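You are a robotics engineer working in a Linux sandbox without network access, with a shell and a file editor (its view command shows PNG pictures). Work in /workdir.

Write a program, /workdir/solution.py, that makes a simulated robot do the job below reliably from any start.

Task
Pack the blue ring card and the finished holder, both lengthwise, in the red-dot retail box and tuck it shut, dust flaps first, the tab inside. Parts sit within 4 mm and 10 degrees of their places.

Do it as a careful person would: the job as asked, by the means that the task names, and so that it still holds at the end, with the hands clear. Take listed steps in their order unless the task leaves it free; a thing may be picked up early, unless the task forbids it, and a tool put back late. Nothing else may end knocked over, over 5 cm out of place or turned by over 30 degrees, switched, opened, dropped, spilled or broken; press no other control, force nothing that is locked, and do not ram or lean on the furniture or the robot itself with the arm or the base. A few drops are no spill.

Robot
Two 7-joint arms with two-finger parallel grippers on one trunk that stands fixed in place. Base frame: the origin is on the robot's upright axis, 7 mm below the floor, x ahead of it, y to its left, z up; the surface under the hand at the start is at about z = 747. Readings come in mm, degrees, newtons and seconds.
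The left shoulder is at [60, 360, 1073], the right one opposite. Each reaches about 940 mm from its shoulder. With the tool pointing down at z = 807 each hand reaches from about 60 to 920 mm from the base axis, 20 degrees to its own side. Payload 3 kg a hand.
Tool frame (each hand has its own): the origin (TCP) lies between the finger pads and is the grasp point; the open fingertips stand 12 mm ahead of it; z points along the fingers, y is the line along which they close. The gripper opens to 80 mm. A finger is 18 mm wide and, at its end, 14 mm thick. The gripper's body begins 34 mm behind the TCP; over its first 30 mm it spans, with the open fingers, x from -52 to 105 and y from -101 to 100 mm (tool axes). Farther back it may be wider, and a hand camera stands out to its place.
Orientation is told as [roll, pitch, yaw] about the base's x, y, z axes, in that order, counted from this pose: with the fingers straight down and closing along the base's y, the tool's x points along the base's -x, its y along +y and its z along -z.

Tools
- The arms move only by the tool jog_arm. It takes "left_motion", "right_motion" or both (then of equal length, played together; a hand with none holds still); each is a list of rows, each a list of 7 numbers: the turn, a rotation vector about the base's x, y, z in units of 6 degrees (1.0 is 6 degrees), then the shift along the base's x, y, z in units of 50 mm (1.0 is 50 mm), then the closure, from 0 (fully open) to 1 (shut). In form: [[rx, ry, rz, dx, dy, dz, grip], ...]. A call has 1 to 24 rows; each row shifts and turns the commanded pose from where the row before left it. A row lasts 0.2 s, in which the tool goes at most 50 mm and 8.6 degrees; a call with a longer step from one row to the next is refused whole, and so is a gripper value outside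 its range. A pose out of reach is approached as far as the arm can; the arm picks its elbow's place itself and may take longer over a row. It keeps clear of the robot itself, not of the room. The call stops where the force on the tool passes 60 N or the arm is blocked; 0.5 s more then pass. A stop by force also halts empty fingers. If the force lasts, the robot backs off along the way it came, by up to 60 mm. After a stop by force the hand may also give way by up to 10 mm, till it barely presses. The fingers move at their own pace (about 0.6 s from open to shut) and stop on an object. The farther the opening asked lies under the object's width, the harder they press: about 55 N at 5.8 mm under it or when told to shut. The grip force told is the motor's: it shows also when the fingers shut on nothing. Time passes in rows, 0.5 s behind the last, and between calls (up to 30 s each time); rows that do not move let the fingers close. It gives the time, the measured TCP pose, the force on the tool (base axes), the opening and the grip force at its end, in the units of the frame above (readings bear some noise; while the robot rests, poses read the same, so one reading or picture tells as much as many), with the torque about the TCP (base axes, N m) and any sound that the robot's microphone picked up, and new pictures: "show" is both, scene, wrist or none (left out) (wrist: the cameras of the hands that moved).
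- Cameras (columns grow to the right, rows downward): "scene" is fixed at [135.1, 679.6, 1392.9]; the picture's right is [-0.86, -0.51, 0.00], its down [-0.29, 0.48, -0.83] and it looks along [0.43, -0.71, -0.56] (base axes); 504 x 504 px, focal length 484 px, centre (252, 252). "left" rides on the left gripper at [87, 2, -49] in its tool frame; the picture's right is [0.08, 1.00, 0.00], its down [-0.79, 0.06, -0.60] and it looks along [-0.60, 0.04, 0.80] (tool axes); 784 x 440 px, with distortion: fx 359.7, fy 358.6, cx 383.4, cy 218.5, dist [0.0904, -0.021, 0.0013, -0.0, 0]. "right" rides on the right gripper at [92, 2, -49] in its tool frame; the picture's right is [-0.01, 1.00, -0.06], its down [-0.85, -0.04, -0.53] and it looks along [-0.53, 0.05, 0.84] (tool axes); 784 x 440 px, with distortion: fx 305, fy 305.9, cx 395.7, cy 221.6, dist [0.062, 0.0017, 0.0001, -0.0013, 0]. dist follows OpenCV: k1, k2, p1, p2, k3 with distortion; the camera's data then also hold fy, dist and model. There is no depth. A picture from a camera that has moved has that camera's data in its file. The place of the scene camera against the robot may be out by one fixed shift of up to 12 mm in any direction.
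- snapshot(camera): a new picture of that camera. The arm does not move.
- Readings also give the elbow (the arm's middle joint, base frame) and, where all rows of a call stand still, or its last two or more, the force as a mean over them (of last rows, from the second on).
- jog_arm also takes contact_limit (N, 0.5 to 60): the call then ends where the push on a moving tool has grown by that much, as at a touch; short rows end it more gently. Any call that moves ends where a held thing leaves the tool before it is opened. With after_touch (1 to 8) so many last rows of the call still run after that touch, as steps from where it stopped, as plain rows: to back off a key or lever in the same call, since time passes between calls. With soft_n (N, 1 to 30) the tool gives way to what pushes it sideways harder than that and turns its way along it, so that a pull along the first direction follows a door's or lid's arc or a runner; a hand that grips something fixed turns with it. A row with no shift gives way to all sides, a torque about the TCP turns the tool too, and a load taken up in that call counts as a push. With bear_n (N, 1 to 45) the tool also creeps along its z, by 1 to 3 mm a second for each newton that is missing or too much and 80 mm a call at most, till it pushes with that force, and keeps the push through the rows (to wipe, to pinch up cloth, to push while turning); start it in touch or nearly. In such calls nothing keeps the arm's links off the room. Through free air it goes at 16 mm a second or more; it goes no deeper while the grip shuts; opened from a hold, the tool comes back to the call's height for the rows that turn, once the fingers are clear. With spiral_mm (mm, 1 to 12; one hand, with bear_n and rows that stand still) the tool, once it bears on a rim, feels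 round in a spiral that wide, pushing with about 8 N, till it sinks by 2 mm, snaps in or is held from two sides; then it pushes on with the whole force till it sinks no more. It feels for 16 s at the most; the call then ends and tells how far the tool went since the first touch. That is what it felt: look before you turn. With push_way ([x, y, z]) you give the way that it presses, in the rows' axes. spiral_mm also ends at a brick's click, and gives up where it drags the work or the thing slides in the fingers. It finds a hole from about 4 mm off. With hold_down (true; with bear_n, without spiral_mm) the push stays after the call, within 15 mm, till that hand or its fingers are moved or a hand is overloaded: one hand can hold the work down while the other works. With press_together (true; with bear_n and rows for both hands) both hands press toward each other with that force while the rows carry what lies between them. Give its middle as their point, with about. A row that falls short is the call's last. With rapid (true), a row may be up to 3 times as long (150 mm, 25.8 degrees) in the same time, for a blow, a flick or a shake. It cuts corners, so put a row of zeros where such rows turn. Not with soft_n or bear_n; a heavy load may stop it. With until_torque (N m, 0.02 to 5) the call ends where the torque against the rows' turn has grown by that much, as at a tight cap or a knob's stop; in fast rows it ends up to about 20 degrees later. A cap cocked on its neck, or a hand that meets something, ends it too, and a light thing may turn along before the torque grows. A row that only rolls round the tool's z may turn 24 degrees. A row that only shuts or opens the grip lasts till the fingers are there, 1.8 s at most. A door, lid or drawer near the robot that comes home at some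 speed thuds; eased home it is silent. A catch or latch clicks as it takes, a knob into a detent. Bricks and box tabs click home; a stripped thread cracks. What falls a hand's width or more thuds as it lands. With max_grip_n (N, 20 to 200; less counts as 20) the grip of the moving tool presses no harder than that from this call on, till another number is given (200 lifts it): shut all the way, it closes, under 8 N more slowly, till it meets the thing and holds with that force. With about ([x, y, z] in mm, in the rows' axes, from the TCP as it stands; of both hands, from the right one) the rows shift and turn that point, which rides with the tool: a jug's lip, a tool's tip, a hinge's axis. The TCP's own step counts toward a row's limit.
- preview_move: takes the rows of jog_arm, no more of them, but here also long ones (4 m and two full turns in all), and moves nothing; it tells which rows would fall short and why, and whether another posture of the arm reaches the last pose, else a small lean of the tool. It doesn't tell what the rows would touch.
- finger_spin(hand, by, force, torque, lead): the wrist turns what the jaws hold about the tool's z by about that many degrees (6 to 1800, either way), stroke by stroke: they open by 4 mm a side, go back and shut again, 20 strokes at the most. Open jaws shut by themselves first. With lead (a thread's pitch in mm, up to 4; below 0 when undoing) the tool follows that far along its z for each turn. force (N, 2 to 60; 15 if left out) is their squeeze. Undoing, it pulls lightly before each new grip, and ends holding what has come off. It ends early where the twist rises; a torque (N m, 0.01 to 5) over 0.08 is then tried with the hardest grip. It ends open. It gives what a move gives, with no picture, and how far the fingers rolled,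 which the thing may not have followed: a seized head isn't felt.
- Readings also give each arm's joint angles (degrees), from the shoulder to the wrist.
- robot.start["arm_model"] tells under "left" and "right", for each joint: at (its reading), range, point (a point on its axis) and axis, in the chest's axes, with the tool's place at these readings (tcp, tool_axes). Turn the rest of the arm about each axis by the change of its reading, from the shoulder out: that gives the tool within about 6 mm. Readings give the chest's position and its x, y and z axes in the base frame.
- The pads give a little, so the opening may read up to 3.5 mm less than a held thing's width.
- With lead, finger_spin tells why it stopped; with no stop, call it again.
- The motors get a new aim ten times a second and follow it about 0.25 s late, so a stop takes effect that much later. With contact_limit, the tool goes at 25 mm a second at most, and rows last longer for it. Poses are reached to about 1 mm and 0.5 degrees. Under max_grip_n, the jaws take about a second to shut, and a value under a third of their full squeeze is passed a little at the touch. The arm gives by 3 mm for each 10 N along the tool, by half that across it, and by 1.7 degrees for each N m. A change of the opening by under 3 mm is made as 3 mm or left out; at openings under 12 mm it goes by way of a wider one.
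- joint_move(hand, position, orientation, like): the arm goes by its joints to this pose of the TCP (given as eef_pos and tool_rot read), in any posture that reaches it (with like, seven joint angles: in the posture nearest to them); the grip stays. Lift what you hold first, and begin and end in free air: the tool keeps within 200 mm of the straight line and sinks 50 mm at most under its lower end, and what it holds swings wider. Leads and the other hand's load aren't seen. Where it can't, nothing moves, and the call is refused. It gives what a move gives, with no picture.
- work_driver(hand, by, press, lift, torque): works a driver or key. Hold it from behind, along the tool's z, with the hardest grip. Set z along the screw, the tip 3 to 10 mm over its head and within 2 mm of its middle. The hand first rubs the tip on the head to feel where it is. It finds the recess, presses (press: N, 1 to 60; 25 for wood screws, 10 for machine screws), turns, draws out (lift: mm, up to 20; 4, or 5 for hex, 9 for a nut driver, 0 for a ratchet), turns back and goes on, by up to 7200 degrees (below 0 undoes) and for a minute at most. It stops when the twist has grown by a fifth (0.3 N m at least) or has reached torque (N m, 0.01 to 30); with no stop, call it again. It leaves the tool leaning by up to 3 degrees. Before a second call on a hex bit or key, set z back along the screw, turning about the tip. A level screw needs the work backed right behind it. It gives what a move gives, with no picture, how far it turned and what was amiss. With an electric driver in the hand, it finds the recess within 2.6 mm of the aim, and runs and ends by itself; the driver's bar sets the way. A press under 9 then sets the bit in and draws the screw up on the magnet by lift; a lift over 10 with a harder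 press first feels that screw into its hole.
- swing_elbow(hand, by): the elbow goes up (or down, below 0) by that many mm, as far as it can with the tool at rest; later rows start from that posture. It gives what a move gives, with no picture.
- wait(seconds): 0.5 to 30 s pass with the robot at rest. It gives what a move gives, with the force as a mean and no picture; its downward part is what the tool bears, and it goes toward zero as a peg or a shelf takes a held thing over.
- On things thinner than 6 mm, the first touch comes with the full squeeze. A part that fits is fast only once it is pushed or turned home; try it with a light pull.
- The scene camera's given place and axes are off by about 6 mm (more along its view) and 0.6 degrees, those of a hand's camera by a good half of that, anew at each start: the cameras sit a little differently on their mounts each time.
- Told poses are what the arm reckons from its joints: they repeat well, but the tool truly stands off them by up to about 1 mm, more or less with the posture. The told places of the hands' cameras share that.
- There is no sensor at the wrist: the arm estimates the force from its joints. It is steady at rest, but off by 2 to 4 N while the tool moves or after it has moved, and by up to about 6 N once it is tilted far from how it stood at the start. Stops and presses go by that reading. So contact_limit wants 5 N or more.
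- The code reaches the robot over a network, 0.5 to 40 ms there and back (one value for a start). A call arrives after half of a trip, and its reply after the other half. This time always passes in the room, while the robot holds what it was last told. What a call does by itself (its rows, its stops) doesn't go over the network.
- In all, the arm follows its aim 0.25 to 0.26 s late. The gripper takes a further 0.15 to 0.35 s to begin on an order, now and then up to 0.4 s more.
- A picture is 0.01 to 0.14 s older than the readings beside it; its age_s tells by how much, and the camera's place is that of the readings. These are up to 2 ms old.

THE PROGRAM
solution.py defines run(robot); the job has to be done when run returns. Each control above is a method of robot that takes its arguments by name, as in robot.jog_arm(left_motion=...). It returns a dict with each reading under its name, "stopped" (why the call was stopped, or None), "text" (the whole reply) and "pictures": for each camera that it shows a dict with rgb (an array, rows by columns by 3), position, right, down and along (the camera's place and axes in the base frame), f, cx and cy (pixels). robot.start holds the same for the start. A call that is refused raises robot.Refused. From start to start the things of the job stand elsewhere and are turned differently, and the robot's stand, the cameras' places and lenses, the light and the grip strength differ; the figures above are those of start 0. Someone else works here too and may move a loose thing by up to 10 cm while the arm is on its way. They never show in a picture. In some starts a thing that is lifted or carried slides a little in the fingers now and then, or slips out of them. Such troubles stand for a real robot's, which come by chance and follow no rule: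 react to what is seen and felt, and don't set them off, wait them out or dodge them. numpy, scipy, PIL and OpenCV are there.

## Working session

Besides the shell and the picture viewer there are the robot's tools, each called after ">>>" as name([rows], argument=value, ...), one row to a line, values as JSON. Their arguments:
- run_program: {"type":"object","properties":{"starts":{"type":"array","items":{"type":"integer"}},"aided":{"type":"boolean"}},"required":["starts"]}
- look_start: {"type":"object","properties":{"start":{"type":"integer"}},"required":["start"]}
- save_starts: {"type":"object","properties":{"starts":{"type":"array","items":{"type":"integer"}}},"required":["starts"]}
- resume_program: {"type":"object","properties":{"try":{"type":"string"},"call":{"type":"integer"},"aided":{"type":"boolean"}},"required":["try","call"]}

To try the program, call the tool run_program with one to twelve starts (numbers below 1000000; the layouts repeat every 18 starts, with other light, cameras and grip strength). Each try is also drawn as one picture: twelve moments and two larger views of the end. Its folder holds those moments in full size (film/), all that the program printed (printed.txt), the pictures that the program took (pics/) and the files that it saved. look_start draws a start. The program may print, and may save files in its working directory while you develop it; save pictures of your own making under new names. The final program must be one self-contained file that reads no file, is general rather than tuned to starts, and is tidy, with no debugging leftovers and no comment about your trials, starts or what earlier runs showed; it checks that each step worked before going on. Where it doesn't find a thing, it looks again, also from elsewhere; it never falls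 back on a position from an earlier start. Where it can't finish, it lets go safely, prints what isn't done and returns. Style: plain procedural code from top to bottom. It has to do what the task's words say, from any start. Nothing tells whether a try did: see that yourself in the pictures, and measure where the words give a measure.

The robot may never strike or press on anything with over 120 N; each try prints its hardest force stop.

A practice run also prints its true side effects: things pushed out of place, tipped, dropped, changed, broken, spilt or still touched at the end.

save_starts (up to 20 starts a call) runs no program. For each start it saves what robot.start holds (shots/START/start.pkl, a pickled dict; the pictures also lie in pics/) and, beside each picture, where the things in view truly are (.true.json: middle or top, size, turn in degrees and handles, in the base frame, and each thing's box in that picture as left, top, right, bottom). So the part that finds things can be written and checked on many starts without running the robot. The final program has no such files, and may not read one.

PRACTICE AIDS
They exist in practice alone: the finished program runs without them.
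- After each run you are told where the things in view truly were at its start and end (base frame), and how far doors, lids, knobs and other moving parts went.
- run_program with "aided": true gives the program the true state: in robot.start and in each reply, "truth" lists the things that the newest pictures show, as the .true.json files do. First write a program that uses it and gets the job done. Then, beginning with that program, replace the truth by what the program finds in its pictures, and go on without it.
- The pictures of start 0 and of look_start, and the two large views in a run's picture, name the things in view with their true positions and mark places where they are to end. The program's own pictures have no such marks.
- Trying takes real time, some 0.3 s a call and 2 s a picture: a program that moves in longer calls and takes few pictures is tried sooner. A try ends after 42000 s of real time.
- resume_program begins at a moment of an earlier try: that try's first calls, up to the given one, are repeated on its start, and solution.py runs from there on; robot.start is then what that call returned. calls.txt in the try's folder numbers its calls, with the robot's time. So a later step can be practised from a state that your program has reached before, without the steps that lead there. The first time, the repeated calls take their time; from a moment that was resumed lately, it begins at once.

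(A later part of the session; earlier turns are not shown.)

```bash
cd /workdir && sed -n 471,939p dev/final_055.py
```

```text
def calibrate(rig, hand):
    """Find how the camera truly sits on the hand, by shifting it and turning it about itself."""
    picture = rig.robot.start["pictures"][hand]
    camera = relative(tool(rig.robot.start, hand), make_view(picture))
    camera = Frame(camera.origin, camera.axes, 1.0)
    steps = [((0, 0, 0), X, 0), ((80, 0, 0), Y, -10), ((-80, 0, 0), Y, 10), ((0, -60, 0), X, 0),
             ((0, 0, -70), X, 0)]
    steps += [((0, 0, 0), axis, way * angle) for axis, angle in ((Y, 33), (Z, 45), (X, 20)) for way in (1, -1)]
    for x, y in ((-45, 30), (10, -10), (-70, 90)):
        eye = carried(tool_pose(BENCH, x, y * SIDE[hand], 160, 0, -4), camera)
        poses = [carried(subframe(eye, *shift, turn(axis, angle)), relative(camera, HERE))
                 for shift, axis, angle in steps]
        rig.mount[hand] = solve_mount(photograph(rig, hand, poses, gap=80))
        if rig.mount[hand] is not None:
            return
    raise Trouble(f"the {hand} camera could not be calibrated")


def find_box(rig):
    """Search the bench with both hands for a red-dotted box on the green pallet, which gives the scale."""
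    for x, y in ((0, 0), (-80, 60), (90, -60), (0, 170), (0, -170)):
        middle = subframe(BENCH, x, y, 0)
        for hand in SIDE:
            park(rig, hand, middle)
        views = [view for hand in SIDE for view in look(rig, hand, survey_poses(hand, middle))]
        for dot in red_points(views):
            box, _ = fit(views, BOX, Frame(dot - 0.97 * DOT_PLACE, np.eye(3), 0.97),
                         shift=(25, 12, 6), tilt=(0, 0, 20), grow=0.1, seeds=3000)
            pallet, support = fit(views, PALLET, subframe(box, -40, 0, -125),
                                  shift=(8, 8, 10), tilt=(0, 0, 3), grow=0.06, seeds=1500)
            if support > 0.55:
                return box._replace(scale=pallet.scale)
    raise Trouble("the red-dot box was not found")


def measure_box(rig, hand, box):
    """The box as this hand sees it from close by, and the views."""
    for _ in range(3):
        views = look_across(rig, hand, box, (-90, 0, 45))
        found, support = fit(views, BOX, box, shift=(8, 8, 8), tilt=(0, 0, 2.5), seeds=2500)
        if support > 0.45:
            return found, views
        box = find_box(rig)
    raise Trouble("the box could not be measured")


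def fit_standing(views, part, guess, reach):
    """Fit a part that stands on its edge, either way round."""
    return max((fit(views, part.model, subframe(guess, 0, 0, 0, turn(Z, way)),
                    shift=(reach, 2 * reach, 4), tilt=(3.5, 0, reach), seeds=2500) for way in (0, 180)),
               key=lambda result: result[1])


def measure_standing(rig, part, guess, box):
    """Look along a standing part from close by; None if it isn't there."""
    side = SIDE[part.hand]
    level = Frame(guess.origin, turn(Z, (heading(guess) + 90 - 30 * side) % 180 - 90 + 30 * side), 1.0)
    height = box.origin[2] + 65 - guess.origin[2]
    views = look(rig, part.hand, [tool_pose(level, x, 10 * side, height, -90 * side) for x in (-70, 0, 70)])
    found, support = fit_standing(views, part, guess, 6)
    return found if support > 0.6 else None


def find_part(rig, part, box):
    """Search from several places for a standing part."""
    for x, y in ((30, 0), (0, 90), (150, 40), (50, -110)):
        views = look(rig, part.hand, survey_poses(part.hand, subframe(box, x, y * SIDE[part.hand], -70)))
        guesses = [fit_standing(views, part, subframe(line, 0, 0, -part.rise), 12)
                   for line in likely_lines(views, box, part.top, part.colour)]
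        for guess, support in sorted(guesses, key=lambda result: -result[1])[:2]:
            found = support > 0.35 and measure_standing(rig, part, guess, box)
            if found:
                return found
    raise Trouble(f"the {part.name} was not found standing")


def card_in_box(view, box):
    """Where the card's blue top edge lies across the box; None if it isn't inside."""
    across = np.arange(-12, 12, 0.5)
    colours = colours_at(view, box, [[(x, y, CARD_TOP) for y in range(-45, 46, 5)] for x in across])
    red, _, blue = np.nansum(colours, 1).T + 1e-6
    red *= np.percentile(blue / red, 15)
    excess = np.convolve(blue - red, np.hanning(15) / 7, "same")
    best = excess.argmax()
    return across[best] * box.scale if excess[best] > 0.22 * red[best] else None


def holder_in_box(view, box):
    """The holder's x and y in the box, by the dark notch at its hinge; None if it isn't seen inside."""
    x, y = np.mgrid[-10:7.0, -23:24.0]
    shade = colours_at(view, box, np.stack([x, y + 28.3, np.full_like(x, -78)], -1)) @ BRIGHT
    notch = cv2.morphologyEx(cv2.GaussianBlur(shade, (0, 0), 0.8), cv2.MORPH_BLACKHAT, np.ones((1, 15)))
    notch[np.abs(y) > 12] = 0
    best = notch.argmax()
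    return box.scale * np.array([x.flat[best], y.flat[best]]) if notch.max() > 0.22 * shade.mean() else None


def seen_in_box(rig, part, box, view):
    """Whether a part shows in the box, in this view or from a little to either side."""
    place_in = card_in_box if part is RING_CARD else holder_in_box
    return place_in(view, box) is not None or any(
        place_in(look_across(rig, part.hand, box, [x])[0], box) is not None for x in (-8, 8))


def misplaced(view, box):
    """The parts that aren't seen standing in their places."""
    card, holder = card_in_box(view, box), holder_in_box(view, box)
    checks = ((RING_CARD, card is not None and card > 3),
              (HOLDER, holder is not None and holder[0] > -3 and abs(holder[1]) <= 4))
    return [part for part, in_place in checks if not in_place]


def tilt_about_hinge(views, model, hinge, first, last, play):
    """The angle of a leaf from shut, searched between first and last."""
    guess = subframe(hinge, 0, 0, 0, turn(Y, (first + last) / 2 - 90))
    leaf, support = fit(views, model, guess, shift=play, tilt=(0, (last - first) / 2, 0),
                        blurs=(1,), seeds=3000)
    x, _, z = leaf.axes[:, 2] @ hinge.axes
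    return leaf, np.degrees(np.arctan2(z, -x)), support


def inspect_lid(rig, box):
    """The tab's tip in the box frame, if the lid stands up, and the lid's angle, if its tab is inside."""
    views, hinge = look_across(rig, "left", box, (-70, 0, 45)), subframe(box, *HINGE)
    leaf, _, _ = tilt_about_hinge(views, TAB_TIP, hinge, 40, 120, (0, 0, 2.5))
    if all(support_of([view], TAB_TIP, leaf) > 0.55 for view in views):
        return within(box, subframe(leaf, 0, 0, 33.7).origin), None
    _, angle, support = tilt_about_hinge(views, LID, hinge, -5, 40, (2.5, 0, 2.5))
    return None, (angle if support > 0.6 and angle < 37 else None)


# --------------------------------------------------------- filling the box

def bend_lid_back(rig, box):
    """Crease the lid backwards, so that it leaves room for the fingers.  Gives the box and views of it."""
    box, _ = measure_box(rig, "right", box)
    for deeper in range(3):
        path = [tool_pose(box, x, 0, z, 90) for x, z in
                ((-6, 60), (-6, 26), (8, 24), (24, 21), (32, 17), (32, 13 - deeper), (20, 25), (0, 45))]
        move(rig, "right", raised(path[0], 15), path[0], gap=1, rest=4)
        move(rig, "right", *path[1:6], step=6, rest=4)
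        move(rig, "right", *path[6:], step=6)
        box, views = measure_box(rig, "right", box)
        _, angle, support = tilt_about_hinge(views, TAB_INSIDE, subframe(box, *HINGE), 110, 170, (0, 0, 2.5))
        if support > 0.66 and angle > 118:
            return box, views
    raise Trouble("the lid does not stay open")


def clearance(pose, box):
    """The distance between the hand's body or camera and the open box."""
    grid = np.mgrid[-13:38:10, -83:84:8.3, -60:31:10].reshape(3, -1).T
    points = within(pose, box.origin + grid @ box.axes.T)
    blocks = (((-33, -103, -140), (33, 103, -32)), ((-55, -35, -140), (115, 35, -28)))
    return min(np.linalg.norm(points - np.clip(points, *block), axis=1).min() for block in blocks)


def choose_grip(part, found, box):
    """The first grip that suits the wrist and keeps the hand off the box."""
    side, grips = SIDE[part.hand], []
    for y, z in part.grips:
        spot = Frame(subframe(found, 0, y, z).origin, turn(Z, heading(found)), 1.0)
        grips += [tool_pose(spot, 0, 0, 0, yaw) for yaw in (-90 * side, 90 * side)
                  if abs((heading(found) + yaw + 50 * side + 180) % 360 - 180) < 145]
    return max(grips, key=lambda grip: min(clearance(grip, box), 8))


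def pick(rig, part, box):
    """Take a part by its top edge.  Gives the grip, and the part in the tool frame."""
    hand = part.hand
    for _ in range(4):
        found = find_part(rig, part, box)
        if part is RING_CARD and abs(heading(found)) > 90:
            found = subframe(found, 0, 0, 0, turn(Z, 180))
        grip = choose_grip(part, found, box)
        travel(rig, hand, raised(grip, 35), box.origin[2] + 65)
        views = look(rig, hand, [raised(grip, 35)], gap=30)
        again, support = fit(views, part.crest, found, shift=(5, 0, 0), tilt=(0, 0, 3), blurs=(2, 1))
        if support < 0.45:
            continue
        grip = carried(again, relative(found, grip))
        settle(rig, hand, grip, step=10, contact_limit=10)
        move(rig, hand, gap=0, rest=1, max_grip_n=45)
        if holding(rig, hand):
            return grip, relative(grip, again)
        move(rig, hand, gap=30, rest=4)
    raise Trouble(f"the {part.name} could not be gripped")


def measure_held(rig, part, held, box):
    """See with the other hand how the part hangs over the box, in the tool frame."""
    lift_elbow(rig, part.hand)
    for bearing, z, pitch in ((35, 160, -21), (50, 160, -21), (33, 100, -28)):
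        post = tool_pose(subframe(box, 0, 0, 0, turn(Z, bearing * SIDE[part.hand])), -198, 0, z, 0, pitch)
        view, = look(rig, OTHER[part.hand], [post], gap=80)
        park(rig, OTHER[part.hand], box)
        seen, box_support = fit([view], BOX_FRONT, box, shift=(0, 6, 6))
        hand = tool(rig.reply, part.hand)
        found, support = fit([carried(box, relative(seen, view))], part.face, carried(hand, held),
                             shift=(0, 16, 20), tilt=(18, 0, 0), seeds=3000)
        if support > 0.6 and box_support > 0.4:
            return relative(hand, found)
    raise Trouble(f"the {part.name} was not seen hanging over the box")


def pose_over_box(part, held, box, x, height):
    """The tool pose at this height which hangs the part lengthwise over the box's middle."""
    pose = carried(subframe(box, *part.place, 0, turn(X, part.lean)), relative(held, HERE))
    return pose._replace(origin=at(box, x, within(box, pose.origin)[1], height))


def bring_over_box(rig, part, held, box):
    """Hang the part just over the box.  Gives its place in the tool frame, measured anew."""
    pose = pose_over_box(part, held, box, part.place[0] - 3.5, part.hover)
    travel(rig, part.hand, pose, pose.origin[2] + 15, step=30)
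    return measure_held(rig, part, held, box)


def drag_card_back(rig, part, held, box, card_x, depth):
    """Draw the top of a card that leans forwards back with the hanging holder's disc.  Gives its new x."""
    disc = subframe(carried(pose_over_box(part, held, box, 0, 0), held), 0, -45, 0)
    touch = (28 + CARD_TOP) * box.scale - within(box, disc.origin)[2]
    start, end = max(card_x - 1, -6.5 * box.scale), 7 * box.scale
    path = [pose_over_box(part, held, box, x, touch + z) for x, z in
            ((0, 30), (0, 6), (start, 4), (start, -depth), (end, -depth), (end, 4), (0, 6))]
    move(rig, part.hand, *path[:2], step=5, contact_limit=8)
    move(rig, part.hand, *path[2:], step=1.5)
    move(rig, part.hand, raised(path[-1], 45), step=15)
    side = np.sign(path[0].axes[:, 0] @ box.axes[:, 1])
    view, = look(rig, part.hand, [tool_pose(box, 38, 15 * side, part.hover + 10, -65 * side)], gap=0)
    return card_in_box(view, box)


def lower_into_box(rig, part, held, box, card_x):
    """Lower the held part as far as the fingers can follow, in front of a card at card_x, and let it go."""
    hand, x = part.hand, part.place[0] * box.scale
    move(rig, hand, raised(rig.aim[hand], 40), step=15)
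    for depth in (1.5, 2, 3):
        if card_x is not None and card_x < 3.5:
            held = bring_over_box(rig, part, held, box)
            card_x = drag_card_back(rig, part, held, box, card_x, depth)
    if card_x is not None:
        x = np.clip(card_x - 6.7 * box.scale, -3, x)
    for way_in in x - np.array([3.5, 4.5, 5.5]):
        held = bring_over_box(rig, part, held, box)
        move(rig, hand, pose_over_box(part, held, box, way_in, part.hover - 8), step=8)
        try:
            move(rig, hand, pose_over_box(part, held, box, way_in, part.release + 3), step=5, contact_limit=8)
            settle(rig, hand, pose_over_box(part, held, box, x, part.release), step=1.5)
        except Trouble:
            if not holding(rig, hand):
                raise
            continue
        move(rig, hand, gap=12.5, rest=7)
        move(rig, hand, raised(rig.aim[hand], 45), step=15)
        return
    raise Trouble(f"the {part.name} does not go into the box")


def set_down(rig, hand):
    """Lower what the hand holds until it touches, and open the fingers a little."""
    if holding(rig, hand):
        with suppress(Trouble):
            move(rig, hand, raised(rig.aim[hand], -200), step=5, contact_limit=8)
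    move(rig, hand, gap=min(rig.reply[hand + "_finger_gap"] + 12, 80), rest=5)


def pack(rig, part, box, views):
    """Put a part into the box, just measured in these views.  Gives the box, measured anew."""
    for _ in range(3):
        card_x = None if part is RING_CARD else card_in_box(views[1], box)
        grip, held = pick(rig, part, box)
        try:
            lower_into_box(rig, part, held, box, card_x)
            if part is HOLDER:  # it may lean into the shade, so it is looked for once the box is tipped
                return measure_box(rig, part.hand, box)[0]
        except Trouble as trouble:
            print(f"Looking again: {trouble}.")
            if holding(rig, part.hand):
                travel(rig, part.hand, raised(grip, 30), box.origin[2] + part.hover + 15, step=25)
            set_down(rig, part.hand)
        box, views = measure_box(rig, part.hand, box)
        if seen_in_box(rig, part, box, views[1]):
            return box
    raise Trouble(f"the {part.name} is not in the box")


# -------------------------------------------------------- shutting the box

def fold_flap(rig, box, end):
    """Sweep the dust flap at one end inwards and crease it."""
    hinge = subframe(box, 0, 82 * end, 0, turn(Z, 90 * end))
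    for deeper in range(3):
        path = [tool_pose(box, -1.5, end * (82.5 * box.scale + y), z + TIP, 0) for y, z in
                ((23, 45), (23, 8), (-3, 8), (-9, 3), (-19, 2), (-19, -1 - deeper))]
        travel(rig, "left", path[0], path[0].origin[2])
        move(rig, "left", gap=1, rest=1)
        move(rig, "left", path[1], step=20)
        move(rig, "left", *path[2:], step=6, rest=4)
        move(rig, "left", raised(path[-1], 50), step=15)
        views = look(rig, "left", [tool_pose(box, 45, 85 * end, 70, 0)])
        model = mirrored(FLAP, Y) if end > 0 else FLAP
        _, angle, support = tilt_about_hinge(views, model, hinge, 0, 80, (0, 2, 0))
        if support > 0.5 and angle < 65:
            return
    raise Trouble("a dust flap does not stay folded")


def leant_back(box, degrees):
    """The box tipped about its rear bottom edge."""
    return subframe(subframe(box, 12.5, 0, -125, turn(Y, degrees)), -12.5, 0, 125)


def round_end(box, x=0, y=1, z=-24):
    """The right tool pose with a finger before and a finger behind the box's right end."""
    return tool_pose(box, x, y - 82.5 * box.scale, z, 90, -60)


def steady_box(rig, box):
    """Take the box loosely between the fingers, without squeezing it."""
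    travel(rig, "right", round_end(box, 0, -60, 60), box.origin[2] + 100, gap=45)
    move(rig, "right", round_end(box, 0, -35, -5))
    settle(rig, "right", round_end(box), step=10)
    move(rig, "right", gap=25 * box.scale + 1.5, rest=4)


def stand_contents_up(rig, box, upright):
    """Tip the box back briskly, which rights what leans forwards in it, and leave it leaning a little.

    Gives the leaning box and the parts that are still out of place.
    """
    box = leant_back(box, BOX_LEAN)
    for degrees in (5.2, 7.8, 9.5):
        move(rig, "right", round_end(leant_back(upright, degrees)))
        move(rig, "right", round_end(leant_back(upright, BOX_LEAN - 0.2)), step=0.4)
        box, views = measure_box(rig, "left", box)
        astray = misplaced(views[1], box)
        if not astray:
            break
    return box, astray


def pad_edge(box, x, z):
    """The left tool pose that puts the front finger's inner tip edge here."""
    return tool_pose(box, x + TUCK_GAP / 2, 0, z + TIP, -90)


def stand_lid_up(rig, box, tip):
    """Bring the lid upright with the insides of the fingers.  Gives the tab's new tip."""
    for further in range(5):
        if tip is None or tip[0] > 20:
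            path = ((-8, 50), (-8, 18), (7.5 - 1.5 * further - TUCK_GAP, 18), (-33, 18), (-33, 50))
        elif tip[0] < 3:
            path = ((-20, 50), (-20, 18), (13 + 4 * further, 18), (-8, 18), (-8, 50))
        else:
            return tip
        path = [pad_edge(box, x, z) for x, z in path]
        travel(rig, "left", path[0], path[0].origin[2], gap=TUCK_GAP)
        move(rig, "left", *path[1:], step=4)
        tip, _ = inspect_lid(rig, box)
    raise Trouble("the lid does not stand upright")


def tuck_path(scale):
    """Where the pad's edge goes to curl the tab under the lid and lead it behind the front wall."""
    path = []
    for lid, tab in np.radians([(85, 85), (78, 102), (68, 113), (55, 116), (43, 117),
                                (32, 117), (25, 114), (19, 109)]):
        x = HINGE[0] - 22.4 * np.cos(lid) - 7 * np.cos(lid - tab)
        z = HINGE[2] + 22.4 * np.sin(lid) + 7 * np.sin(lid - tab)
        path.append((scale * x + BOX_GIVE, scale * z))
    return path


def tuck_tab(rig, box, tip, lead):
    """Curl the tab in with one fingertip, on a path that lies lead mm nearer the lid's hinge."""
    x, _, z = stand_lid_up(rig, box, tip)
    move(rig, "left", pad_edge(box, x + 5.3, z + 18))
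    settle(rig, "left", pad_edge(box, x + 5.3, z + 4), step=8)
    path = [pad_edge(box, x + 5.3, z - 1)] + [pad_edge(box, u + lead, v) for u, v in tuck_path(box.scale)]
    move(rig, "left", *path, step=1.5, rest=2)
    move(rig, "left", pad_edge(box, -15, 3), step=0.8)
    move(rig, "left", pad_edge(box, -22, 12), pad_edge(box, -22, 45), step=6)


def press_lid(rig, box, depth):
    """Press the lid down, aiming this far under the rim."""
    move(rig, "left", pad_edge(box, 2, 45), pad_edge(box, 2, 16), step=20)
    move(rig, "left", pad_edge(box, 2, 11), pad_edge(box, 0, 5), pad_edge(box, -0.5, -depth), step=1, rest=2)
    move(rig, "left", pad_edge(box, -0.5, 4), step=1)
    move(rig, "left", pad_edge(box, 2, 45), step=8)


def shut_lid(rig, box):
    """Tuck the tab and, once it is seen to be inside, press the lid home."""
    tip = None
    for lead in (0, 0, -1, 1.5, -2, 3):
        tuck_tab(rig, box, tip, lead)
        tip, angle = inspect_lid(rig, box)
        for depth in (0, 1.5, 3):
            if angle is None:
                break
            press_lid(rig, box, depth)
            tip, angle = inspect_lid(rig, box)
            if angle is not None and angle < 5:
                return
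    raise Trouble("the lid does not stay shut with its tab inside")


def release_box(rig, box, upright):
    """Open the right hand while the left holds the lid down, then ease the box upright on one finger."""
    move(rig, "left", pad_edge(box, -0.5, 45), pad_edge(box, -0.5, 6), step=15)
    move(rig, "left", pad_edge(box, -0.5, -1), step=1)
    move(rig, "right", gap=rig.gap["right"] + 16, rest=4)
    settle(rig, "right", round_end(leant_back(upright, BOX_LEAN + 0.2), 8), step=1)
    move(rig, "left", pad_edge(box, -0.5, 6), step=1)
    for degrees in np.linspace(BOX_LEAN, -2.4, 16):
        move(rig, "right", round_end(leant_back(upright, degrees), 8), step=0.2)
    move(rig, "right", round_end(upright, 0, -35, -5), round_end(upright, 0, -60, 60), step=15)


def let_go(rig):
    """Free each hand and draw it back along its fingers."""
    for hand in SIDE:
        try:
            rig.aim[hand] = tool(rig.reply, hand)
            set_down(rig, hand)
            back = subframe(rig.aim[hand], 0, 0, -50)
            move(rig, hand, back, raised(back, 60), step=15)
        except (Trouble, rig.robot.Refused) as trouble:
            print(f"The {hand} hand could not draw back: {trouble}")


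def run(robot):
    rig = SimpleNamespace(robot=robot, reply=robot.start, mount={})
    rig.aim = {hand: tool(rig.reply, hand) for hand in SIDE}
    rig.gap = {hand: min(robot.start[hand + "_finger_gap"], 80) for hand in SIDE}
    to_do = ["pack the ring card", "pack the holder", "fold the dust flaps", "tuck the box shut"]
    try:
        for hand in SIDE:
            park(rig, OTHER[hand], BENCH)
            calibrate(rig, hand)
        box = find_box(rig)
        park(rig, "left", box)
        box, views = bend_lid_back(rig, box)
        box = pack(rig, RING_CARD, box, views)
        to_do.pop(0)

        park(rig, "right", box)
        box, views = measure_box(rig, "left", box)
        box = pack(rig, HOLDER, box, views)
        to_do.pop(0)

        for end in (1, -1):
            fold_flap(rig, box, end)
        to_do.pop(0)

        park(rig, "left", box)
        upright, _ = measure_box(rig, "right", box)
        steady_box(rig, upright)
        box, astray = stand_contents_up(rig, box, upright)
        shut_lid(rig, box)
        release_box(rig, box, upright)
        print("The card and the holder are packed, and the box is tucked shut.")
        for part in astray:
            print(f"Not done: the {part.name} was not seen within 4 mm of its place.")
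    except (Trouble, robot.Refused) as trouble:
        print(f"Stopped: {trouble}. Not done: {', '.join(to_do)}.")
    let_go(rig)
```

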